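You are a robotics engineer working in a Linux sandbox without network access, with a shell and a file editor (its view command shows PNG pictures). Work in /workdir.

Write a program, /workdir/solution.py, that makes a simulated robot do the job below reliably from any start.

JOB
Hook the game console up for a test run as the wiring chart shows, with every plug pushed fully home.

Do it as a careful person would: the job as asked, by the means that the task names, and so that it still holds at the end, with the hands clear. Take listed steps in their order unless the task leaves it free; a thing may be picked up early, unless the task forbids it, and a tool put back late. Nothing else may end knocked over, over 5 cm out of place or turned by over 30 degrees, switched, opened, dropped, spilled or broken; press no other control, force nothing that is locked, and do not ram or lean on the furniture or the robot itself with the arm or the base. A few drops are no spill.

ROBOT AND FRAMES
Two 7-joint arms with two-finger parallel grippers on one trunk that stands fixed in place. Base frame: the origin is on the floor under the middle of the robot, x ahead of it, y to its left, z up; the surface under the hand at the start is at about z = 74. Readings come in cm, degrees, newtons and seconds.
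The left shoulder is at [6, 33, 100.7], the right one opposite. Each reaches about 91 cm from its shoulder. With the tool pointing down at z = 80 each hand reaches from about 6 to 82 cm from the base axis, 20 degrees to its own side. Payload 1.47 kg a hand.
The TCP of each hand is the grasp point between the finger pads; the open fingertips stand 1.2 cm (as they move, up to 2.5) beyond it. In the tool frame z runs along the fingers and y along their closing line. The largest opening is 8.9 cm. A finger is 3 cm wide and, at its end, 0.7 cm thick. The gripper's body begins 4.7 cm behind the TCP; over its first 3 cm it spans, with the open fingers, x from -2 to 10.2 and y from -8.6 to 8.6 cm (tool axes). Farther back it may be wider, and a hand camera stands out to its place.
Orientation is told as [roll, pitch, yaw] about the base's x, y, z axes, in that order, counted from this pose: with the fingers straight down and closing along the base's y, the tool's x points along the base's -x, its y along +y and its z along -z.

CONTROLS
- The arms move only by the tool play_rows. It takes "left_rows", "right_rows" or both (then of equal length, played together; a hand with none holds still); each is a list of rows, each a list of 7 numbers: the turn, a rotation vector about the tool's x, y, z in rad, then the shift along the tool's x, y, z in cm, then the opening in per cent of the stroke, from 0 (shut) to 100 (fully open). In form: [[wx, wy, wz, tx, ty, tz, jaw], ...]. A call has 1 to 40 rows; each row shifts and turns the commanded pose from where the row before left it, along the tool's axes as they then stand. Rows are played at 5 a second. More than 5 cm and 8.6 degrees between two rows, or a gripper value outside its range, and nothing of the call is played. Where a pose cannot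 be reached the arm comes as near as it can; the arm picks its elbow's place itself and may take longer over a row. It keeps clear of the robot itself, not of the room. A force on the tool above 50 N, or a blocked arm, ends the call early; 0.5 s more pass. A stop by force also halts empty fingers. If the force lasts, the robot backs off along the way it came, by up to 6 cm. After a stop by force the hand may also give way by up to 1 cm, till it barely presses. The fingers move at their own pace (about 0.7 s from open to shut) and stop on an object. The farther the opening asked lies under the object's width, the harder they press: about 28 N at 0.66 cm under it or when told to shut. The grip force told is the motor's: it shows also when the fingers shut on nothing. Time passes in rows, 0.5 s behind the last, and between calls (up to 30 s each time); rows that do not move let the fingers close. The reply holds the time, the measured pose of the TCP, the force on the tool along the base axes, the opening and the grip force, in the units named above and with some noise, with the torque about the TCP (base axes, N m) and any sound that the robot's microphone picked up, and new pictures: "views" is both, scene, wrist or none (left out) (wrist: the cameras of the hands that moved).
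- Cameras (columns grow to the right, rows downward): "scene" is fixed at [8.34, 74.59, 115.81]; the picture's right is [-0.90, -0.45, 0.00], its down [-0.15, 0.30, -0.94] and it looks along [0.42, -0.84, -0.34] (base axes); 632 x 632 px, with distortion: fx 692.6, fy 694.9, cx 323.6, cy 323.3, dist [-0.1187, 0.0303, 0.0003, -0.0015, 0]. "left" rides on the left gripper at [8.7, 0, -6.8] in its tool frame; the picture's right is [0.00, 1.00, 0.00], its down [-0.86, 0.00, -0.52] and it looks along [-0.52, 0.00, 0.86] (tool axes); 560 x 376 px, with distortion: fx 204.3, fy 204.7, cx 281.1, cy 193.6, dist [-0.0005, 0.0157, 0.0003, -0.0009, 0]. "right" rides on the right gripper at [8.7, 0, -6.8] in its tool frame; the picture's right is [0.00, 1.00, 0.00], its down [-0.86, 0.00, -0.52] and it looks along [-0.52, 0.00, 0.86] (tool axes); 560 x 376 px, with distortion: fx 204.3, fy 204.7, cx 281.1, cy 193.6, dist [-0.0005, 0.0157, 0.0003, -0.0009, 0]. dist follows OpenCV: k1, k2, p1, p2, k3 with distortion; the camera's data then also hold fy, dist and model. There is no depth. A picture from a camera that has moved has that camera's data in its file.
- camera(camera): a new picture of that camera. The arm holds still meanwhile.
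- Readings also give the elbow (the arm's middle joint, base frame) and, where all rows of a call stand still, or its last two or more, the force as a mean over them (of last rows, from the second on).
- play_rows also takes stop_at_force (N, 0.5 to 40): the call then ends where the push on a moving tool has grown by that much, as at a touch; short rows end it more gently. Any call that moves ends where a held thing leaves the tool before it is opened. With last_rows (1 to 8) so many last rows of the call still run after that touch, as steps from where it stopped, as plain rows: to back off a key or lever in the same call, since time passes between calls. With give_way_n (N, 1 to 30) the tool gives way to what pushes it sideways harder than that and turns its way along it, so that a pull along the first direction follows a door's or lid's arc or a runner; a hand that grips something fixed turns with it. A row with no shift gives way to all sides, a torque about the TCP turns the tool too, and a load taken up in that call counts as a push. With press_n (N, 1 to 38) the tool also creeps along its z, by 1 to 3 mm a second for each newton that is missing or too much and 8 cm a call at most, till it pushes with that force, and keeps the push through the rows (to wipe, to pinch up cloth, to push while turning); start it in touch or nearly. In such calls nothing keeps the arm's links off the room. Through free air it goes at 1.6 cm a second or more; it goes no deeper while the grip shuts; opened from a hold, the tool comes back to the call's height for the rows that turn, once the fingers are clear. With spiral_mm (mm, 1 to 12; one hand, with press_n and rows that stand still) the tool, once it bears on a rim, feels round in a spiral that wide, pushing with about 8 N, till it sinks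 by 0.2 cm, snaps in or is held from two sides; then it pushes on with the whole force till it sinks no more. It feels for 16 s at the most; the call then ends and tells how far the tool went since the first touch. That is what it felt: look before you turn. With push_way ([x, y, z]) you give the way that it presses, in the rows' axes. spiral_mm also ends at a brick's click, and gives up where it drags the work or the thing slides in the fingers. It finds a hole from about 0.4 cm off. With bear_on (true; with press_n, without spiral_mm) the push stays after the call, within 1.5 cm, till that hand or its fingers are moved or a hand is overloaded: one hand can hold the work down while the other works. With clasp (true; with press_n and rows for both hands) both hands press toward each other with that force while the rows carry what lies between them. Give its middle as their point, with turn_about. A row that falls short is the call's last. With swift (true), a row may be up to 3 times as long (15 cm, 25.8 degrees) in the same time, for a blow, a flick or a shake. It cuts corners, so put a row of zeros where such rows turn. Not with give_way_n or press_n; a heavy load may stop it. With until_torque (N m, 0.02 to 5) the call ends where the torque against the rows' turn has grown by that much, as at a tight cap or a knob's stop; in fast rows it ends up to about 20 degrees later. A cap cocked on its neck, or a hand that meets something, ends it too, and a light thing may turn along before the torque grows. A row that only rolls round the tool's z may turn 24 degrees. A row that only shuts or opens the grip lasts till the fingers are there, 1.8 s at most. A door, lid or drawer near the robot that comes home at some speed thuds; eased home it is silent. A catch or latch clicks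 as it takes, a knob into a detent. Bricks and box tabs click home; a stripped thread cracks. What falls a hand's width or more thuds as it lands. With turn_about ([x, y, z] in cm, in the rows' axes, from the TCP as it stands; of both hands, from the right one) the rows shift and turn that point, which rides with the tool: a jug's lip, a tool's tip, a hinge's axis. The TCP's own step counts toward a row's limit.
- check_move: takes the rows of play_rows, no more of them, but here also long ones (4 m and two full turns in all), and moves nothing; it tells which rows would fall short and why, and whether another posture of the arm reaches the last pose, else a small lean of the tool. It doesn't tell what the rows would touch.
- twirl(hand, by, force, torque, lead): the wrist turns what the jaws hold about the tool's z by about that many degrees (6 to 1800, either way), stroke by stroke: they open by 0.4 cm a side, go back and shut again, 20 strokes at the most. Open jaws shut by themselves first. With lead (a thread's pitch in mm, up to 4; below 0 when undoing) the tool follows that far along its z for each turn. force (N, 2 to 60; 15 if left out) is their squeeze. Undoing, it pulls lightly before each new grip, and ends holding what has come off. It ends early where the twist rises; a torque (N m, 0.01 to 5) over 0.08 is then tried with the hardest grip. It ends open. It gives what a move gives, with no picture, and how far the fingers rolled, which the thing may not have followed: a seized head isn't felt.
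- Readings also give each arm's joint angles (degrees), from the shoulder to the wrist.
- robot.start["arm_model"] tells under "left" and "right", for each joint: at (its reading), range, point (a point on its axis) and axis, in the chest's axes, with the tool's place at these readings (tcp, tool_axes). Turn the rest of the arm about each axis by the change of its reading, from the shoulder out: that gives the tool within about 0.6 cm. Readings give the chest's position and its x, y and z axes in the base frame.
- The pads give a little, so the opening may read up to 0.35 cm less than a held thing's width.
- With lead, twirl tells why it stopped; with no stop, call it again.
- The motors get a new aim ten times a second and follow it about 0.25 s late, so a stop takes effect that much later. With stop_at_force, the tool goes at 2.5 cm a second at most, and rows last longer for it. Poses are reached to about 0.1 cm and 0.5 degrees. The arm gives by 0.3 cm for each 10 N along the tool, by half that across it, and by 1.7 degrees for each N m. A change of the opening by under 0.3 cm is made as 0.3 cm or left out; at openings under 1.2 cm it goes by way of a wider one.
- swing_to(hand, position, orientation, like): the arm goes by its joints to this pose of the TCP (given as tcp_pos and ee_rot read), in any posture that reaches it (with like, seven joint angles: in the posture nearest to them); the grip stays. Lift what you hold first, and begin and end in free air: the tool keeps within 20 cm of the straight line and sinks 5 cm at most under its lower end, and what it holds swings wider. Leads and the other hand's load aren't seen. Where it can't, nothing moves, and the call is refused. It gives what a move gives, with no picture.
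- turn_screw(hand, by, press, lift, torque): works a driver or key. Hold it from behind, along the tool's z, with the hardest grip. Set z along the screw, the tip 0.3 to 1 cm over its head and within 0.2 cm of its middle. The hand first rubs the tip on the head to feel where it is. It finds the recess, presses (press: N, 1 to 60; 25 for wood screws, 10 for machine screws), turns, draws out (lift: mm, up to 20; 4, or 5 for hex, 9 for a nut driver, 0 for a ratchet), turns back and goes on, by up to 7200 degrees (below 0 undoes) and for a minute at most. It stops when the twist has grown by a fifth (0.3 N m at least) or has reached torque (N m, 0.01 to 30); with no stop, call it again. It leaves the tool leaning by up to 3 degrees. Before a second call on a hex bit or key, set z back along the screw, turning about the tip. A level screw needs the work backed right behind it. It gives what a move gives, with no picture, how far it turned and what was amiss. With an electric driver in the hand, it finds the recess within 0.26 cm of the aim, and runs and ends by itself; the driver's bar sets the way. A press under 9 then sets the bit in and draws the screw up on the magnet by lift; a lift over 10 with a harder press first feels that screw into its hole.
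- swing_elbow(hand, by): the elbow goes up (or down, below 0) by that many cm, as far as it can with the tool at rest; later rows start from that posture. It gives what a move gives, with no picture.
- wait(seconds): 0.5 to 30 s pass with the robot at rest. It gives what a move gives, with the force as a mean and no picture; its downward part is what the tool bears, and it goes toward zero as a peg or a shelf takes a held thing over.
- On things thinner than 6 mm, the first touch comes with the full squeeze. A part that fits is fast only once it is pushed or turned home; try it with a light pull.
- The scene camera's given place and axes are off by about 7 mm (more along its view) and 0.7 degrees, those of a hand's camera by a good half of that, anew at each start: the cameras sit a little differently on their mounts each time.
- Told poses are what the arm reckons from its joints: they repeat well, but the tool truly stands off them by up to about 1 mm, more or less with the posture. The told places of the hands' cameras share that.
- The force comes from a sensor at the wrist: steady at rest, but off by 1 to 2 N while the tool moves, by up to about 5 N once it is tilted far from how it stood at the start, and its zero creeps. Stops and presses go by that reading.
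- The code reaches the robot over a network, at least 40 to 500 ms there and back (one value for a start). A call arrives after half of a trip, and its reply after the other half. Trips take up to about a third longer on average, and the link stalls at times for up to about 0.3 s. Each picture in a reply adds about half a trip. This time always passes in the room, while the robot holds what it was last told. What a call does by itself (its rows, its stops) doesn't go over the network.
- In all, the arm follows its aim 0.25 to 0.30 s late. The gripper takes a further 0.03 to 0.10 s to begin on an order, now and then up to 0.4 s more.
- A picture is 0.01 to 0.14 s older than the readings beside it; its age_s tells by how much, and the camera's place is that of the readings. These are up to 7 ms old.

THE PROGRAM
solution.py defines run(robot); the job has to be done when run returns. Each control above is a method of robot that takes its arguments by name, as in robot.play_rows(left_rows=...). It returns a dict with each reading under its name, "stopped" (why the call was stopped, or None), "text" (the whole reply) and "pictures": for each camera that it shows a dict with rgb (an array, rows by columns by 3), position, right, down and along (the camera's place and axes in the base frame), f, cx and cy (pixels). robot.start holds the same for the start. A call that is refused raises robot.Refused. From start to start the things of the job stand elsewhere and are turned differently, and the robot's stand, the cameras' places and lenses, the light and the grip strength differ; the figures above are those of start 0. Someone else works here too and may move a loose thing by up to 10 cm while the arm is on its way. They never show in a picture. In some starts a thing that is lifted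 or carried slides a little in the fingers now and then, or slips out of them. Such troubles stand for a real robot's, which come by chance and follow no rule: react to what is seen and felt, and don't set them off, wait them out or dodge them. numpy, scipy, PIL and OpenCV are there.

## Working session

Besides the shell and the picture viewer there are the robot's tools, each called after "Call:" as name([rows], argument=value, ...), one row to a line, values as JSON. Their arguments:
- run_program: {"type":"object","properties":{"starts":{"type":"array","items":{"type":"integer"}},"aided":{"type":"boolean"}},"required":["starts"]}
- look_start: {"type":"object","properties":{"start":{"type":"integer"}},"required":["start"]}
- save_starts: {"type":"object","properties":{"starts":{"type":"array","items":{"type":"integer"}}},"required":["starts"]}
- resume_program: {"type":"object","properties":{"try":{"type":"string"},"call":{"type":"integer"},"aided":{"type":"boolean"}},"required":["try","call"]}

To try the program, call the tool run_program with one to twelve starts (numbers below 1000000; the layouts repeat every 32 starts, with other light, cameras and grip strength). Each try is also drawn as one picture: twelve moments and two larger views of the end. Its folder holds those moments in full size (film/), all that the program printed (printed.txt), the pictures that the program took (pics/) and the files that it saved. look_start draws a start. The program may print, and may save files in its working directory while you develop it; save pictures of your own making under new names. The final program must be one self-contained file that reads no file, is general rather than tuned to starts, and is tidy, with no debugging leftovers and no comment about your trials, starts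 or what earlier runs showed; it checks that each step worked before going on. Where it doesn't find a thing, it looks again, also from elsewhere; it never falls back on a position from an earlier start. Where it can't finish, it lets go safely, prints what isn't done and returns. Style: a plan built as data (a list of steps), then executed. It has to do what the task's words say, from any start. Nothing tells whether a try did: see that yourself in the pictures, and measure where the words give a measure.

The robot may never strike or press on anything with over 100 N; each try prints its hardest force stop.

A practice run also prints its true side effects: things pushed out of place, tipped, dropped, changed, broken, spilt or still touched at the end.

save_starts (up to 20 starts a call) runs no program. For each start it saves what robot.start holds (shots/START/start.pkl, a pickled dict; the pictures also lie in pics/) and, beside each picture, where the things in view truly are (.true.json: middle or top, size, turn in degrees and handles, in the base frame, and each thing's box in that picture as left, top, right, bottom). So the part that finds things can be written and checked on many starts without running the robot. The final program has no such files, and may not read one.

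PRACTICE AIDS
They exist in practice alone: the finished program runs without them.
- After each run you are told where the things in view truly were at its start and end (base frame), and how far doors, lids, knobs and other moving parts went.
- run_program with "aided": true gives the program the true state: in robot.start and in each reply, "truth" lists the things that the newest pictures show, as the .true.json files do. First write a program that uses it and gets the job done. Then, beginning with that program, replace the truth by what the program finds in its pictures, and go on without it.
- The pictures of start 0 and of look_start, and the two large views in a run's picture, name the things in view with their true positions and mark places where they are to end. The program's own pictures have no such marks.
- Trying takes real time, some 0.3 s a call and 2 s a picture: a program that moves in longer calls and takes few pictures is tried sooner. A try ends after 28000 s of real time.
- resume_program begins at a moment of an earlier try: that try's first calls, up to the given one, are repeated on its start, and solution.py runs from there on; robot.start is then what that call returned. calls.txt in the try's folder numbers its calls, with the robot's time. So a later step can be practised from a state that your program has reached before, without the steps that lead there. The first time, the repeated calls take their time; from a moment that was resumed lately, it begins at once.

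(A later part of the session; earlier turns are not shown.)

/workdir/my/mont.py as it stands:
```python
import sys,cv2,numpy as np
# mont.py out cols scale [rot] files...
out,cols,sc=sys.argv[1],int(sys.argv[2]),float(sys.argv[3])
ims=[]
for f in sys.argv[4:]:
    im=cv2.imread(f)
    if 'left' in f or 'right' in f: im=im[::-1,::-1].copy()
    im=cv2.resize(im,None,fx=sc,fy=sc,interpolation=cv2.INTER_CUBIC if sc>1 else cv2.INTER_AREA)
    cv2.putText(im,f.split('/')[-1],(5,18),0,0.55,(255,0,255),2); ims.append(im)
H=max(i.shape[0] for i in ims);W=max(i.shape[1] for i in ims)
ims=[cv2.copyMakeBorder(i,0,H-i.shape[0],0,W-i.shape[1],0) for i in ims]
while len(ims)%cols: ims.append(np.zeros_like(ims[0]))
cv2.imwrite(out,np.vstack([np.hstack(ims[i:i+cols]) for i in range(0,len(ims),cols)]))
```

Call:
run_program(starts=[0], aided=true)

```text
start 0: the program ran to its end; ended at 67 s after 61 calls; force stops 0; side effects: none; picture: runs/005_start0/film.png
truly, at the start (base frame, cm): green lead middle [28.3, 5.1, 74.3]; green plug middle [36.0, 13.1, 74.5], turned -60.0 degrees; green plug middle [39.1, 7.5, 74.5], turned -60.0 degrees; black lead middle [25.6, 22.8, 74.3]; black plug middle [36.4, 25.7, 74.6], turned -92.0 degrees; black plug middle [36.1, 19.3, 74.6], turned -92.0 degrees; yellow lead middle [28.7, -30.4, 74.3]; yellow plug middle [39.4, -26.7, 74.6], turned -88.0 degrees; yellow plug middle [39.7, -33.1, 74.6], turned -88.0 degrees; white lead middle [29.2, -8.6, 74.4]; white plug middle [37.1, -0.7, 74.6], turned -60.0 degrees; white plug middle [40.2, -5.8, 74.6], turned -62.0 degrees; red lead middle [30.6, -15.3, 74.3]; red plug middle [41.7, -13.1, 74.6], turned -90.0 degrees; red plug middle [40.7, -19.0, 74.6], turned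 -94.0 degrees
truly, at the end (base frame, cm): green lead middle [28.3, 5.1, 74.3]; green plug middle [36.0, 13.1, 74.5], turned -60.0 degrees; green plug middle [39.1, 7.5, 74.5], turned -60.0 degrees; black lead middle [32.7, 13.5, 75.1]; black plug middle [37.1, 25.3, 74.6], turned -45.0 degrees; black plug middle [45.9, 10.5, 77.5], turned -90.0 degrees; yellow lead middle [28.7, -30.4, 74.3]; yellow plug middle [39.4, -26.7, 74.6], turned -88.0 degrees; yellow plug middle [39.7, -33.1, 74.6], turned -88.0 degrees; white lead middle [29.2, -8.6, 74.4]; white plug middle [37.1, -0.7, 74.6], turned -60.0 degrees; white plug middle [40.2, -5.8, 74.6], turned -62.0 degrees; red lead middle [30.6, -15.3, 74.3]; red plug middle [41.7, -13.1, 74.6], turned -90.0 degrees; red plug middle [40.7, -19.0, 74.6], turned -94.0 degrees; duster middle [39.8, -67.0, 76.5], its own corners [[40.3, -57.9, 74.5], [36.7, -65.3, 74.5], [38.2, -74.8, 75.9], [47.2, -65.3, 74.5]], 19% lying open
.02, -0.09, -0.01] op 1.28 g 28.0 None t 39.8 []
push [44.69, 10.47, 79.47] [0.1, 0.2, 0.1] F [-0.6, -0.1, -0.1] T [0.03, -0.09, -0.01] op 1.28 g 27.7 None t 41.0 []
push [44.79, 10.46, 79.48] [0.1, 0.2, 0.1] F [-2.3, 0.5, 0.8] T [0.04, -0.09, 0.01] op 1.28 g 27.9 None t 42.2 []
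push [44.8, 10.46, 79.49] [0.2, 0.4, 0.1] F [-5.6, 0.9, 2.0] T [0.01, 0.0, 0.02] op 1.28 g 27.3 None t 43.5 []
push [44.8, 10.46, 79.49] [0.2, 0.4, 0.1] F [-5.4, 0.8, 2.6] T [0.02, 0.03, 0.02] op 1.28 g 28.1 None t 44.7 []
push [44.8, 10.47, 79.49] [0.2, 0.4, 0.0] F [-8.3, 0.8, 5.0] T [0.03, -0.01, 0.02] op 1.28 g 28.1 None t 45.9 []
push [44.81, 10.46, 79.5] [0.3, 0.5, 0.0] F [-11.5, 1.8, 6.8] T [0.08, -0.02, 0.05] op 1.28 g 27.6 None t 47.2 []
push [44.81, 10.47, 79.5] [0.3, 0.6, 0.0] F [-13.3, 1.8, 7.3] T [0.03, -0.02, 0.04] op 1.28 g 28.0 None t 48.4 []
push [44.82, 10.46, 79.51] [0.3, 0.7, 0.0] F [-16.3, 2.8, 9.0] T [0.09, 0.0, 0.07] op 1.28 g 28.0 None t 49.6 []
push [44.82, 10.46, 79.51] [0.3, 0.8, -0.1] F [-17.9, 2.6, 9.3] T [0.06, 0.04, 0.07] op 1.28 g 28.2 None t 50.9 []
push [44.82, 10.47, 79.51] [0.2, 0.7, -0.1] F [-20.6, 3.9, 10.6] T [0.09, 0.02, 0.07] op 1.28 g 28.0 None t 52.1 []
push [44.82, 10.47, 79.51] [0.2, 0.7, -0.1] F [-20.7, 3.9, 10.9] T [0.07, 0.0, 0.09] op 1.28 g 27.5 None t 53.3 []
push [44.83, 10.47, 79.51] [0.2, 0.8, -0.1] F [-23.6, 5.2, 12.7] T [0.05, 0.02, 0.12] op 1.32 g 28.3 None t 54.6 []
push [44.83, 10.47, 79.51] [0.2, 0.9, -0.2] F [-25.2, 4.5, 13.2] T [0.09, 0.04, 0.1] op 1.32 g 27.9 None t 55.8 []
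push [45.31, 10.5, 79.45] [0.2, 0.7, 0.0] F [-17.9, 4.2, 9.2] T [0.13, -0.01, 0.1] op 1.32 g 28.2 None t 57.0 []
push [45.32, 10.51, 79.45] [0.1, 0.7, -0.1] F [-17.5, 3.2, 8.4] T [0.11, 0.08, 0.08] op 1.32 g 27.9 None t 58.3 []
push [45.71, 10.53, 79.46] [0.0, 0.6, 0.0] F [-13.4, 2.8, 6.1] T [0.04, 0.08, 0.05] op 1.32 g 27.9 None t 59.5 ['heard: snap']
push [45.71, 10.52, 79.46] [0.1, 0.7, 0.0] F [-16.2, 3.9, 7.8] T [0.06, 0.08, 0.07] op 1.32 g 27.9 None t 60.7 []
push [45.71, 10.53, 79.46] [0.1, 0.8, -0.1] F [-17.9, 3.6, 8.4] T [0.05, 0.1, 0.07] op 1.32 g 27.7 None t 62.0 []
[([37.1, 25.3, 74.6], -45.0, 90), ([45.9, 10.5, 77.5], -90.0, 93)]
hold [45.71, 10.54, 79.47] [0.1, 0.9, -0.1] F [-0.7, 0.1, 0.2] T [0.0, -0.13, -0.01] op 2.68 g 0.1 None t 64.5 []
hold [46.47, 10.51, 85.39] [-0.1, 0.2, -0.1] F [-0.7, 0.2, 0.7] T [-0.02, -0.12, -0.01] op 2.68 g 0.1 None t 66.8 []
[([37.1, 25.3, 74.6], -45.0, 90), ([45.9, 10.5, 77.5], -90.0, 93)]
29.75289797782898
```

```bash
cd /workdir; R=$(ls -d runs/* | tail -1); echo $R; cut -c1-260 $R/printed.txt; python3 my/mont.py my/z.png 3 1.15 $(ls $R/pics/*left.png | tail -n +3)
```

```text
runs/005_start0
move right [ 30 -35 105] -> [29.98, -35.01, 104.99] [0.1, 0.1, 0.0] F [0.0, 0.2, -0.3] op 8.88 None t 2.2
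move left [42 30 80] -> [41.99, 30.09, 79.95] [0.1, 0.2, 0.1] F [-0.7, -0.2, 0.0] op 2.68 None t 5.2
hold [42.01, 30.03, 79.98] [0.2, 0.0, 0.0] F [-0.7, -0.3, 0.4] T [0.06, -0.11, 0.0] op 2.68 g 0.1 None t 6.1 []
hold [42.02, 30.03, 79.98] [0.2, 0.0, 0.0] F [-0.7, -0.4, 0.2] T [0.07, -0.11, 0.0] op 2.68 g 0.0 None t 6.9 []
hold [42.01, 30.03, 79.98] [0.2, 0.0, 0.0] F [-0.9, -0.4, 0.2] T [0.07, -0.14, 0.0] op 2.68 g 0.0 None t 7.9 []
move left [42.  30.  75.5] -> [42.02, 30.04, 76.56] [-0.3, -0.1, 0.0] F [-0.3, -0.3, 0.3] op 2.68 stopped in row 20 (left hand): the force on the tool changed by as much as was asked; the commanded pose now lies on the row's line, as far along as the tool got 
 [42.02, 30.04, 76.56] [-0.3, -0.1, 0.0] F [-0.3, -0.3, 0.3] T [0.05, -0.08, 0.0] op 2.68 g 0.1 stopped in row 20 (left hand): the force on the tool changed by as much as was asked; the commanded pose now lies on the row's line, as far along as the tool got t 
hold [41.99, 30.04, 76.56] [-0.3, -0.2, 0.0] F [-0.5, 0.1, 0.4] T [0.0, -0.09, 0.0] op 2.68 g 0.1 None t 13.7 []
hold [42.0, 30.04, 76.56] [-0.3, -0.2, 0.0] F [-0.6, -0.1, 0.3] T [0.03, -0.11, 0.0] op 2.68 g 0.2 None t 14.7 []
up3 [41.97, 30.0, 79.5] [-0.1, 0.0, 0.1] F [-0.6, 0.3, 0.0] T [-0.03, -0.07, -0.01] op 2.68 g 0.0 None t 15.5 []
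hold [42.0, 29.96, 79.52] [-0.1, 0.1, 0.0] F [0.0, -0.1, 0.0] T [0.02, -0.01, -0.01] op 2.68 g 0.1 None t 16.6 []
move left [35.85 19.31 81.  ] -> [35.79, 19.39, 81.02] [0.2, -0.1, -1.9] F [-0.2, -0.2, 0.0] op 3.08 None t 18.2
hold [35.84, 19.41, 81.02] [0.1, -0.1, -1.9] F [-0.1, 0.1, -0.2] T [0.01, -0.02, -0.01] op 3.08 g 0.1 None t 19.2 []
move left [35.85 19.31 76.65] -> [35.78, 19.26, 76.68] [0.1, 0.0, -1.9] F [-1.0, -0.1, 0.7] op 3.08 None t 21.1
hold [35.8, 19.25, 76.7] [0.1, -0.1, -1.9] F [-1.0, 0.0, 0.5] T [0.0, -0.16, 0.0] op 3.08 g 0.0 None t 22.2 []
hold [35.79, 19.25, 76.69] [0.1, -0.1, -1.9] F [-0.9, 0.0, 0.6] T [0.0, -0.15, 0.0] op 1.32 g 27.9 None t 23.9 []
[([36.4, 25.7, 74.6], -92.0, 90), ([36.1, 19.2, 74.7], -92.0, 90)]
move left [35.85 19.31 84.  ] -> [35.9, 19.3, 83.99] [-0.2, 0.1, -1.9] F [-0.2, 0.1, -0.3] op 1.32 None t 25.8
hold [35.89, 19.32, 83.96] [-0.2, 0.1, -1.9] F [-0.1, 0.0, -0.2] T [0.02, -0.04, -0.02] op 1.32 g 28.0 None t 26.9 []
[([36.4, 25.8, 74.7], -92.0, 90), ([36.2, 19.3, 81.9], -92.0, 90)]
move left [41.   10.49 84.  ] -> [40.96, 10.48, 84.0] [-0.1, -0.2, -0.3] F [-0.8, -0.1, 0.1] op 1.32 None t 29.0
hold [40.95, 10.52, 84.0] [-0.1, -0.2, -0.3] F [-0.7, 0.1, 0.0] T [0.0, -0.12, 0.0] op 1.32 g 28.0 None t 30.0 []
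[([37.0, 25.4, 74.7], -51.0, 90), ([41.3, 10.5, 82.0], -90.0, 91)]
move left [42.5  10.49 79.4 ] -> [42.52, 10.45, 79.39] [0.0, 0.1, 0.1] F [-0.1, -0.2, -0.3] op 1.32 None t 31.4
hold [42.51, 10.46, 79.38] [0.1, 0.2, 0.1] F [-0.5, -0.3, 0.1] T [0.05, -0.08, -0.01] op 1.32 g 28.2 None t 32.4 []
[([37.0, 25.3, 74.6], -51.0, 90), ([42.8, 10.4, 77.3], -90.0, 90)]
move left [44.3  10.49 79.4 ] -> [44.29, 10.49, 79.37] [0.1, 0.2, 0.1] F [-0.5, -0.1, -0.3] op 1.28 None t 33.6
hold [44.24, 10.49, 79.37] [0.1, 0.2, 0.1] F [-0.3, 0.2, -0.4] T [-0.01, -0.05, -0.01] op 1.28 g 28.3 None t 34.6 []
[([37.1, 25.3, 74.6], -49.0, 90), ([44.5, 10.4, 77.4], -90.0, 90)]
push [44.33, 10.53, 79.36] [0.1, 0.2, 0.1] F [-0.4, -0.1, -0.5] T [0.03, -0.06, -0.01] op 1.28 g 27.1 None t 36.1 []
push [44.47, 10.49, 79.45] [0.1, 0.2, 0.1] F [-0.6, 0.5, -0.3] T [-0.07, -0.1, -0.01] op 1.28 g 27.5 None t 37.3 []
push [44.56, 10.55, 79.48] [0.1, 0.2, 0.1] F [-0.2, 0.1, 0.2] T [0.0, -0.03, -0.01] op 1.28 g 27.8 None t 38.5 []
push [44.69, 10.48, 79.47] [0.1, 0.2, 0.1] F [-0.6, -0.1, 0.0] T [0.02, -0.09, -0.01] op 1.28 g 28.0 None t 39.8 []
push [44.69, 10.47, 79.47] [0.1, 0.2, 0.1] F [-0.6, -0.1, -0.1] T [0.03, -0.09, -0.01] op 1.28 g 27.7 None t 41.0 []
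push [44.79, 10.46, 79.48] [0.1, 0.2, 0.1] F [-2.3, 0.5, 0.8] T [0.04, -0.09, 0.01] op 1.28 g 27.9 None t 42.2 []
push [44.8, 10.46, 79.49] [0.2, 0.4, 0.1] F [-5.6, 0.9, 2.0] T [0.01, 0.0, 0.02] op 1.28 g 27.3 None t 43.5 []
push [44.8, 10.46, 79.49] [0.2, 0.4, 0.1] F [-5.4, 0.8, 2.6] T [0.02, 0.03, 0.02] op 1.28 g 28.1 None t 44.7 []
push [44.8, 10.47, 79.49] [0.2, 0.4, 0.0] F [-8.3, 0.8, 5.0] T [0.03, -0.01, 0.02] op 1.28 g 28.1 None t 45.9 []
push [44.81, 10.46, 79.5] [0.3, 0.5, 0.0] F [-11.5, 1.8, 6.8] T [0.08, -0.02, 0.05] op 1.28 g 27.6 None t 47.2 []
push [44.81, 10.47, 79.5] [0.3, 0.6, 0.0] F [-13.3, 1.8, 7.3] T [0.03, -0.02, 0.04] op 1.28 g 28.0 None t 48.4 []
push [44.82, 10.46, 79.51] [0.3, 0.7, 0.0] F [-16.3, 2.8, 9.0] T [0.09, 0.0, 0.07] op 1.28 g 28.0 None t 49.6 []
push [44.82, 10.46, 79.51] [0.3, 0.8, -0.1] F [-17.9, 2.6, 9.3] T [0.06, 0.04, 0.07] op 1.28 g 28.2 None t 50.9 []
push [44.82, 10.47, 79.51] [0.2, 0.7, -0.1] F [-20.6, 3.9, 10.6] T [0.09, 0.02, 0.07] op 1.28 g 28.0 None t 52.1 []
push [44.82, 10.47, 79.51] [0.2, 0.7, -0.1] F [-20.7, 3.9, 10.9] T [0.07, 0.0, 0.09] op 1.28 g 27.5 None t 53.3 []
push [44.83, 10.47, 79.51] [0.2, 0.8, -0.1] F [-23.6, 5.2, 12.7] T [0.05, 0.02, 0.12] op 1.32 g 28.3 None t 54.6 []
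push [44.83, 10.47, 79.51] [0.2, 0.9, -0.2] F [-25.2, 4.5, 13.2] T [0.09, 0.04, 0.1] op 1.32 g 27.9 None t 55.8 []
push [45.31, 10.5, 79.45] [0.2, 0.7, 0.0] F [-17.9, 4.2, 9.2] T [0.13, -0.01, 0.1] op 1.32 g 28.2 None t 57.0 []
push [45.32, 10.51, 79.45] [0.1, 0.7, -0.1] F [-17.5, 3.2, 8.4] T [0.11, 0.08, 0.08] op 1.32 g 27.9 None t 58.3 []
push [45.71, 10.53, 79.46] [0.0, 0.6, 0.0] F [-13.4, 2.8, 6.1] T [0.04, 0.08, 0.05] op 1.32 g 27.9 None t 59.5 ['heard: snap']
push [45.71, 10.52, 79.46] [0.1, 0.7, 0.0] F [-16.2, 3.9, 7.8] T [0.06, 0.08, 0.07] op 1.32 g 27.9 None t 60.7 []
push [45.71, 10.53, 79.46] [0.1, 0.8, -0.1] F [-17.9, 3.6, 8.4] T [0.05, 0.1, 0.07] op 1.32 g 27.7 None t 62.0 []
[([37.1, 25.3, 74.6], -45.0, 90), ([45.9, 10.5, 77.5], -90.0, 93)]
hold [45.71, 10.54, 79.47] [0.1, 0.9, -0.1] F [-0.7, 0.1, 0.2] T [0.0, -0.13, -0.01] op 2.68 g 0.1 None t 64.5 []
hold [46.47, 10.51, 85.39] [-0.1, 0.2, -0.1] F [-0.7, 0.2, 0.7] T [-0.02, -0.12, -0.01] op 2.68 g 0.1 None t 66.8 []
[([37.1, 25.3, 74.6], -45.0, 90), ([45.9, 10.5, 77.5], -90.0, 93)]
29.75289797782898
```

View /workdir/my/z.png

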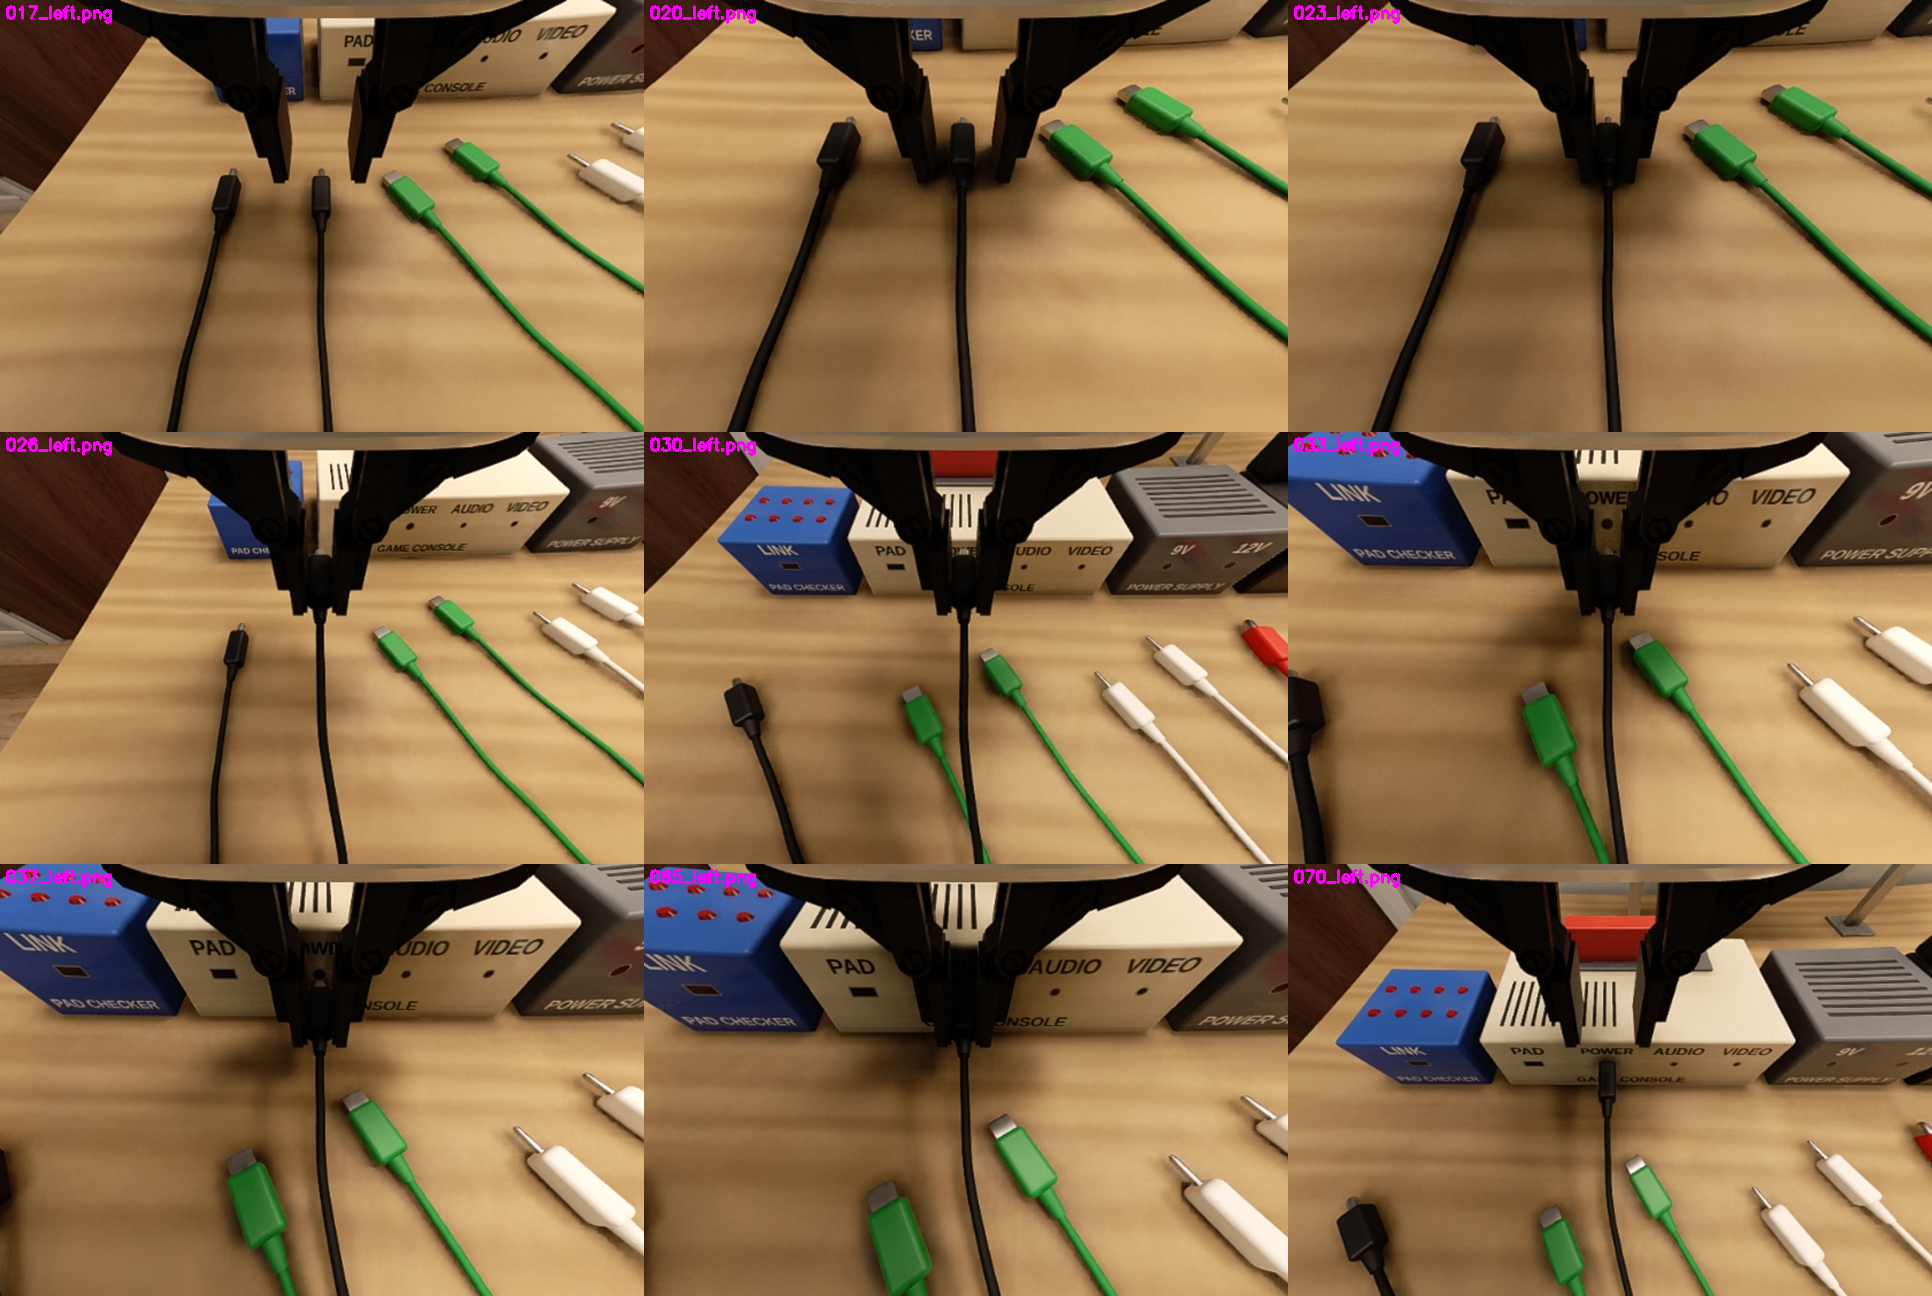

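```bash
cd /workdir; cat > my/lib1.py <<'E'
import numpy as np, pickle, os, time
from scipy.spatial.transform import Rotation as Rot
R0=np.diag([-1.,1,-1])
def rpy(r,p,y): return Rot.from_euler('xyz',[r,p,y],degrees=True).as_matrix()@R0
class H:
    def __init__(s,robot,h):
        s.r=robot; s.h=h; s.last=robot.start; s.jaw=100.; s.sync()
    def meas(s): return np.array(s.last[s.h+'_tcp_pos'],float), rpy(*s.last[s.h+'_ee_rot'])
    def sync(s): s.p,s.R=s.meas()
    def rows(s,p,R,step=3.,turn=7.):
        p0,Ra=s.p,s.R; p=np.array(p,float)
        w=Rot.from_matrix(Ra.T@R).as_rotvec()
        n=int(max(1,np.ceil(np.linalg.norm(p-p0)/step),np.ceil(np.degrees(np.linalg.norm(w))/turn)))
        s.p,s.R=p,R
        return [[float(x) for x in [*(w/n),*((Ra@Rot.from_rotvec(w*i/n).as_matrix()).T@(p-p0)/n),s.jaw]] for i in range(n)]
    def still(s,n): return [[0,0,0,0,0,0,s.jaw]]*n
    def play(s,rows,tag='',**k):
        r=s.last=s.r.play_rows(**{s.h+'_rows':rows},**k); h=s.h
        print(tag,r[h+'_tcp_pos'],r[h+'_ee_rot'],'F',r[h+'_force'],'op',r[h+'_opening'],'t',r['time_s'],[l for l in r['text'].split('\n') if not l.startswith(('left_','right_','chest','time_s','truth','left j','right j'))])
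        return r
    def move(s,p,R=None,jaw=None,step=3.,turn=7.,hold=1,**k):
        if jaw is not None: s.jaw=jaw
        return s.play(s.rows(p,s.R if R is None else R,step,turn)+s.still(hold),'move %s'%np.round(p,2),**k)
    def exact(s,p,R):
        s.move(p,R); s.sync(); s.move(p,R); s.sync()
    def grip(s,jaw): s.jaw=jaw; return s.play(s.still(2),'grip')
def truth(r,name):
    return [(t['centre'],t['yaw'],t['tilt']) for t in r['truth'] if t['name']==name]
E
cat my/lib1.py > solution.py; cat >> solution.py <<'E'
def run(robot):
    a=H(robot,'left'); V=rpy(0,0,0)
    H(robot,'right').move([30,-35,105],V)
    a.move([35.85,19.31,81],rpy(0,0,-2),jaw=35)
    a.move([35.85,19.31,76.65],step=1); a.grip(0); dz=a.meas()[0][2]-74.65
    a.move([35.85,19.31,84]); a.move([42,10.5,82],V)
    def tr(): print('   TRUTH',truth(robot.camera(camera='left'),'black plug')[-1])
    def out():
        p,_=a.meas(); a.play(a.rows(a.p-[2.5,0,0],a.R,step=.25)+a.still(2),'out'); a.sync()
    for name,dy,z,k in [('press',0,77.5,dict(press_n=20,push_way=[-1,0,0])),
                        ('press+give',0,77.5,dict(press_n=20,push_way=[-1,0,0],give_way_n=2)),
                        ('spiral0',0,77.5,dict(press_n=20,push_way=[-1,0,0],spiral_mm=5)),
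                        ('spiral z+.2',0,77.7,dict(press_n=20,push_way=[-1,0,0],spiral_mm=5)),
                        ('spiral z-.35',0.1,77.15,dict(press_n=20,push_way=[-1,0,0],spiral_mm=6)),
                        ('press+give y.15',0.15,77.5,dict(press_n=20,push_way=[-1,0,0],give_way_n=2)),
                        ('press+give z.15',0,77.65,dict(press_n=20,push_way=[-1,0,0],give_way_n=2))]:
        print('==',name)
        a.exact([44.2,10.5+dy,z+dz],V)
        try: a.play(a.still(15),'PUSH',**k)
        except robot.Refused as e: print('refused',e)
        a.play(a.still(3),'after'); tr(); out()
E
```

```text
(no output)
```

Call:
run_program(starts=[0], aided=true)

```text
start 0: the program ran to its end; ended at 87 s after 48 calls; force stops 0; side effects: rig black lead b is still touched; picture: runs/006_start0/film.png
truly, at the start (base frame, cm): green lead middle [28.3, 5.1, 74.3]; green plug middle [36.0, 13.1, 74.5], turned -60.0 degrees; green plug middle [39.1, 7.5, 74.5], turned -60.0 degrees; black lead middle [25.6, 22.8, 74.3]; black plug middle [36.4, 25.7, 74.6], turned -92.0 degrees; black plug middle [36.1, 19.3, 74.6], turned -92.0 degrees; yellow lead middle [28.7, -30.4, 74.3]; yellow plug middle [39.4, -26.7, 74.6], turned -88.0 degrees; yellow plug middle [39.7, -33.1, 74.6], turned -88.0 degrees; white lead middle [29.2, -8.6, 74.4]; white plug middle [37.1, -0.7, 74.6], turned -60.0 degrees; white plug middle [40.2, -5.8, 74.6], turned -62.0 degrees; red lead middle [30.6, -15.3, 74.3]; red plug middle [41.7, -13.1, 74.6], turned -90.0 degrees; red plug middle [40.7, -19.0, 74.6], turned -94.0 degrees
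truly, at the end (base frame, cm): green lead middle [28.3, 5.1, 74.3]; green plug middle [36.0, 13.1, 74.5], turned -60.0 degrees; green plug middle [39.1, 7.5, 74.5], turned -60.0 degrees; black lead middle [32.2, 13.5, 75.3]; black plug middle [37.2, 25.4, 74.6], turned -42.0 degrees; black plug middle [44.6, 10.6, 78.1], turned -90.0 degrees; yellow lead middle [28.7, -30.4, 74.3]; yellow plug middle [39.4, -26.7, 74.6], turned -88.0 degrees; yellow plug middle [39.7, -33.1, 74.6], turned -88.0 degrees; white lead middle [29.2, -8.6, 74.4]; white plug middle [37.1, -0.7, 74.6], turned -60.0 degrees; white plug middle [40.2, -5.8, 74.6], turned -62.0 degrees; red lead middle [30.6, -15.3, 74.3]; red plug middle [41.7, -13.1, 74.6], turned -90.0 degrees; red plug middle [40.7, -19.0, 74.6], turned -94.0 degrees; duster middle [39.8, -67.0, 76.5], its own corners [[40.3, -57.9, 74.5], [36.7, -65.3, 74.5], [38.2, -74.8, 75.9], [47.2, -65.3, 74.5]], 19% lying open
 spiral z+.2
move [44.2  10.5  79.67] [44.2, 10.49, 79.64] [0.0, 0.1, -0.4] F [-0.9, 0.2, 0.3] op 1.28 t 42.8 []
move [44.2  10.5  79.67] [44.2, 10.49, 79.64] [0.0, 0.1, 0.1] F [-0.6, 0.3, 0.1] op 1.28 t 43.8 []
PUSH [45.76, 10.49, 79.69] [1.6, 3.1, 0.1] F [-1.5, 0.6, 0.3] op 1.28 t 48.5 ['the left tool went since the first touch: [0.75, -0.04, 0.11]', 'heard: snap', 'stopped in row 15 (left hand): it sank and bears again, or is held from two sides; the commanded pose is now the measured one']
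after [45.76, 10.49, 79.69] [1.6, 3.1, 0.1] F [-1.5, 0.3, 0.1] op 1.28 t 49.7 []
   TRUTH ([45.9, 10.5, 77.7], -90.0, 87)
out [43.32, 10.47, 79.8] [1.6, 3.2, 0.1] F [-0.6, 0.0, -0.5] op 1.28 t 52.9 ['heard: pop']
== spiral z-.35
move [44.2  10.6  79.12] [44.21, 10.6, 79.09] [0.1, 0.0, 0.1] F [-0.5, 0.3, -0.2] op 1.28 t 53.9 []
move [44.2  10.6  79.12] [44.21, 10.61, 79.09] [0.1, 0.0, 0.1] F [-0.5, 0.4, -0.1] op 1.28 t 54.9 []
PUSH [45.77, 10.44, 79.69] [2.7, 3.4, 0.1] F [-2.2, 0.5, 0.9] op 1.28 t 62.1 ['the left tool went since the first touch: [1.03, -0.15, 0.63]', 'heard: snap', 'stopped in row 15 (left hand): it sank and bears again, or is held from two sides; the commanded pose is now the measured one']
after [45.77, 10.44, 79.69] [2.7, 3.4, 0.1] F [-1.6, 0.3, 0.1] op 1.28 t 63.4 []
   TRUTH ([45.9, 10.5, 77.7], -90.0, 87)
out [43.37, 10.46, 79.8] [2.7, 3.4, 0.1] F [-0.5, 0.2, 0.3] op 1.28 t 66.5 ['heard: pop']
== press+give y.15
move [44.2  10.65 79.47] [44.13, 10.69, 79.51] [-0.1, -0.1, -0.1] F [-0.6, -0.1, -0.3] op 1.28 t 67.5 []
move [44.2  10.65 79.47] [44.2, 10.6, 79.4] [-0.1, -0.1, -0.1] F [-0.6, -0.3, 0.2] op 1.28 t 68.6 []
PUSH [45.74, 10.57, 79.58] [0.0, 1.6, -0.2] F [-18.5, -0.4, 1.3] op 1.28 t 72.2 ['heard: snap']
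after [45.74, 10.57, 79.58] [0.0, 1.6, -0.2] F [-18.5, -0.5, 0.9] op 1.28 t 73.4 []
   TRUTH ([45.9, 10.5, 77.6], -90.0, 89)
out [44.33, 10.68, 80.02] [-0.4, 0.7, 0.2] F [-0.7, 0.2, -0.1] op 1.28 t 76.6 ['heard: pop']
== press+give z.15
move [44.2  10.5  79.62] [44.16, 10.49, 79.61] [0.1, -0.2, -0.3] F [-0.6, 0.2, -0.2] op 1.28 t 77.7 []
move [44.2  10.5  79.62] [44.18, 10.49, 79.6] [-0.2, 0.2, 0.2] F [-1.0, 0.4, 0.2] op 1.28 t 78.7 []
PUSH [45.71, 10.54, 79.6] [0.6, 1.8, 0.0] F [-19.9, -0.7, 2.1] op 1.28 t 82.3 ['heard: snap']
after [45.71, 10.54, 79.6] [0.6, 1.8, 0.0] F [-20.2, -0.7, 2.2] op 1.28 t 83.6 []
   TRUTH ([45.9, 10.5, 77.6], -90.0, 89)
out [44.43, 10.63, 80.05] [-0.1, 0.8, 0.4] F [-0.5, -0.3, -0.2] op 1.28 t 86.7 ['heard: pop']
```

```bash
cd /workdir; R=$(ls -d runs/* | tail -1); echo $R; cut -c1-420 $R/printed.txt
```

```text
runs/006_start0
move [ 30 -35 105] [29.98, -34.96, 104.99] [-0.1, 0.1, 0.0] F [0.0, 0.2, -0.3] op 8.88 t 2.2 []
move [35.85 19.31 81.  ] [35.86, 19.31, 80.95] [-0.2, -0.1, -1.9] F [-0.1, -0.4, -0.2] op 3.08 t 5.1 []
move [35.85 19.31 76.65] [35.83, 19.4, 76.6] [-0.2, -0.1, -1.9] F [-0.7, 0.0, 0.0] op 3.08 t 6.9 []
grip [35.83, 19.33, 76.62] [-0.2, -0.1, -1.9] F [-0.6, 0.2, -0.3] op 1.28 t 8.1 []
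move [35.85 19.31 84.  ] [35.86, 19.35, 84.06] [-0.2, -0.1, -1.9] F [-0.3, -0.2, 0.0] op 1.28 t 9.6 []
move [42.  10.5 82. ] [42.01, 10.48, 81.95] [0.0, 0.1, -0.3] F [-0.3, 0.5, 0.3] op 1.28 t 11.2 []
== press
move [44.2  10.5  79.47] [44.24, 10.46, 79.4] [0.0, 0.1, -0.3] F [-0.4, -0.3, -0.1] op 1.28 t 12.4 []
move [44.2  10.5  79.47] [44.19, 10.56, 79.51] [0.0, 0.1, 0.2] F [-0.2, 0.3, -0.1] op 1.28 t 13.5 []
PUSH [45.67, 10.53, 79.56] [0.4, 0.8, 0.1] F [-20.2, 4.0, 10.8] op 1.28 t 17.1 ['heard: snap']
after [45.67, 10.53, 79.56] [0.4, 0.8, 0.1] F [-19.7, 4.0, 10.9] op 1.28 t 18.4 []
   TRUTH ([45.9, 10.5, 77.6], -90.0, 89)
out [44.1, 10.53, 79.49] [0.1, -0.1, 0.5] F [-0.5, 0.0, 0.2] op 1.28 t 21.5 ['heard: pop']
== press+give
move [44.2  10.5  79.47] [44.23, 10.47, 79.5] [0.1, -0.1, 0.0] F [-0.1, 0.1, -0.2] op 1.28 t 22.5 []
move [44.2  10.5  79.47] [44.19, 10.59, 79.48] [-0.1, 0.3, 0.0] F [-0.6, -0.1, 0.1] op 1.28 t 23.6 []
PUSH [45.73, 10.56, 79.65] [0.2, 2.1, -0.5] F [-19.8, -0.9, 1.6] op 1.28 t 27.2 ['heard: snap']
after [45.74, 10.56, 79.65] [0.2, 2.1, -0.5] F [-19.8, -1.0, 1.5] op 1.28 t 28.4 []
   TRUTH ([45.9, 10.5, 77.7], -90.0, 88)
out [44.35, 10.65, 80.07] [-0.4, 0.7, 0.1] F [0.0, -0.1, 0.4] op 1.28 t 31.6 ['heard: pop']
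== spiral0
move [44.2  10.5  79.47] [44.25, 10.47, 79.5] [-0.2, 0.3, 0.1] F [-0.4, 0.1, 0.2] op 1.28 t 32.6 []
move [44.2  10.5  79.47] [44.17, 10.55, 79.49] [0.0, -0.1, 0.1] F [-0.8, 0.1, 0.0] op 1.28 t 33.6 []
PUSH [45.75, 10.54, 79.67] [0.9, 2.8, -0.3] F [-2.1, -0.3, 0.7] op 1.28 t 37.3 ['the left tool went since the first touch: [0.87, -0.01, 0.14]', 'heard: snap', 'stopped in row 15 (left hand): it sank and bears again, or is held from two sides; the commanded pose is now the measured one']
after [45.75, 10.54, 79.67] [0.9, 2.8, -0.3] F [-1.4, -0.6, 0.2] op 1.28 t 38.6 []
   TRUTH ([45.9, 10.5, 77.7], -90.0, 88)
out [43.28, 10.56, 79.77] [0.9, 2.8, -0.3] F [-0.4, -0.2, 0.0] op 1.28 t 41.7 ['heard: pop']
== spiral z+.2
move [44.2  10.5  79.67] [44.2, 10.49, 79.64] [0.0, 0.1, -0.4] F [-0.9, 0.2, 0.3] op 1.28 t 42.8 []
move [44.2  10.5  79.67] [44.2, 10.49, 79.64] [0.0, 0.1, 0.1] F [-0.6, 0.3, 0.1] op 1.28 t 43.8 []
PUSH [45.76, 10.49, 79.69] [1.6, 3.1, 0.1] F [-1.5, 0.6, 0.3] op 1.28 t 48.5 ['the left tool went since the first touch: [0.75, -0.04, 0.11]', 'heard: snap', 'stopped in row 15 (left hand): it sank and bears again, or is held from two sides; the commanded pose is now the measured one']
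after [45.76, 10.49, 79.69] [1.6, 3.1, 0.1] F [-1.5, 0.3, 0.1] op 1.28 t 49.7 []
   TRUTH ([45.9, 10.5, 77.7], -90.0, 87)
out [43.32, 10.47, 79.8] [1.6, 3.2, 0.1] F [-0.6, 0.0, -0.5] op 1.28 t 52.9 ['heard: pop']
== spiral z-.35
move [44.2  10.6  79.12] [44.21, 10.6, 79.09] [0.1, 0.0, 0.1] F [-0.5, 0.3, -0.2] op 1.28 t 53.9 []
move [44.2  10.6  79.12] [44.21, 10.61, 79.09] [0.1, 0.0, 0.1] F [-0.5, 0.4, -0.1] op 1.28 t 54.9 []
PUSH [45.77, 10.44, 79.69] [2.7, 3.4, 0.1] F [-2.2, 0.5, 0.9] op 1.28 t 62.1 ['the left tool went since the first touch: [1.03, -0.15, 0.63]', 'heard: snap', 'stopped in row 15 (left hand): it sank and bears again, or is held from two sides; the commanded pose is now the measured one']
after [45.77, 10.44, 79.69] [2.7, 3.4, 0.1] F [-1.6, 0.3, 0.1] op 1.28 t 63.4 []
   TRUTH ([45.9, 10.5, 77.7], -90.0, 87)
out [43.37, 10.46, 79.8] [2.7, 3.4, 0.1] F [-0.5, 0.2, 0.3] op 1.28 t 66.5 ['heard: pop']
== press+give y.15
move [44.2  10.65 79.47] [44.13, 10.69, 79.51] [-0.1, -0.1, -0.1] F [-0.6, -0.1, -0.3] op 1.28 t 67.5 []
move [44.2  10.65 79.47] [44.2, 10.6, 79.4] [-0.1, -0.1, -0.1] F [-0.6, -0.3, 0.2] op 1.28 t 68.6 []
PUSH [45.74, 10.57, 79.58] [0.0, 1.6, -0.2] F [-18.5, -0.4, 1.3] op 1.28 t 72.2 ['heard: snap']
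after [45.74, 10.57, 79.58] [0.0, 1.6, -0.2] F [-18.5, -0.5, 0.9] op 1.28 t 73.4 []
   TRUTH ([45.9, 10.5, 77.6], -90.0, 89)
out [44.33, 10.68, 80.02] [-0.4, 0.7, 0.2] F [-0.7, 0.2, -0.1] op 1.28 t 76.6 ['heard: pop']
== press+give z.15
move [44.2  10.5  79.62] [44.16, 10.49, 79.61] [0.1, -0.2, -0.3] F [-0.6, 0.2, -0.2] op 1.28 t 77.7 []
move [44.2  10.5  79.62] [44.18, 10.49, 79.6] [-0.2, 0.2, 0.2] F [-1.0, 0.4, 0.2] op 1.28 t 78.7 []
PUSH [45.71, 10.54, 79.6] [0.6, 1.8, 0.0] F [-19.9, -0.7, 2.1] op 1.28 t 82.3 ['heard: snap']
after [45.71, 10.54, 79.6] [0.6, 1.8, 0.0] F [-20.2, -0.7, 2.2] op 1.28 t 83.6 []
   TRUTH ([45.9, 10.5, 77.6], -90.0, 89)
out [44.43, 10.63, 80.05] [-0.1, 0.8, 0.4] F [-0.5, -0.3, -0.2] op 1.28 t 86.7 ['heard: pop']
```

```bash
cd /workdir; cat my/lib1.py > solution.py; cat >> solution.py <<'E'
def run(robot):
    L=H(robot,'left'); R=H(robot,'right'); V=rpy(0,0,0); log=[]
    def look(a,p,r):
        a.move(p,rpy(*r),hold=3); s=robot.camera(camera=a.h); log.append((a.h,s['pictures'][a.h],s.get('truth'),a.meas()))
    R.move([32,-40,104],V)
    for p,r in [([34,10,96],(0,-20,0)),([38,18,88],(0,-25,0)),([41,3,88],(0,-10,35)),([41,22,88],(0,-10,-35)),([40,-6,87],(0,-25,0)),([34,10,92],(0,0,0)),([41,8,85],(0,0,0))]: look(L,p,r)
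    L.move([32,36,104],V)
    for p,r in [([34,-15,96],(0,-20,0)),([38,-23,88],(0,-25,0)),([41,-26,88],(0,-10,35)),([41,-4,88],(0,-10,-35)),([40,-2,87],(0,-25,0)),([34,-18,92],(0,0,0)),([41,-14,85],(0,0,0))]: look(R,p,r)
    pickle.dump(log,open('log.pkl','wb'))
E
```

```text
(no output)
```

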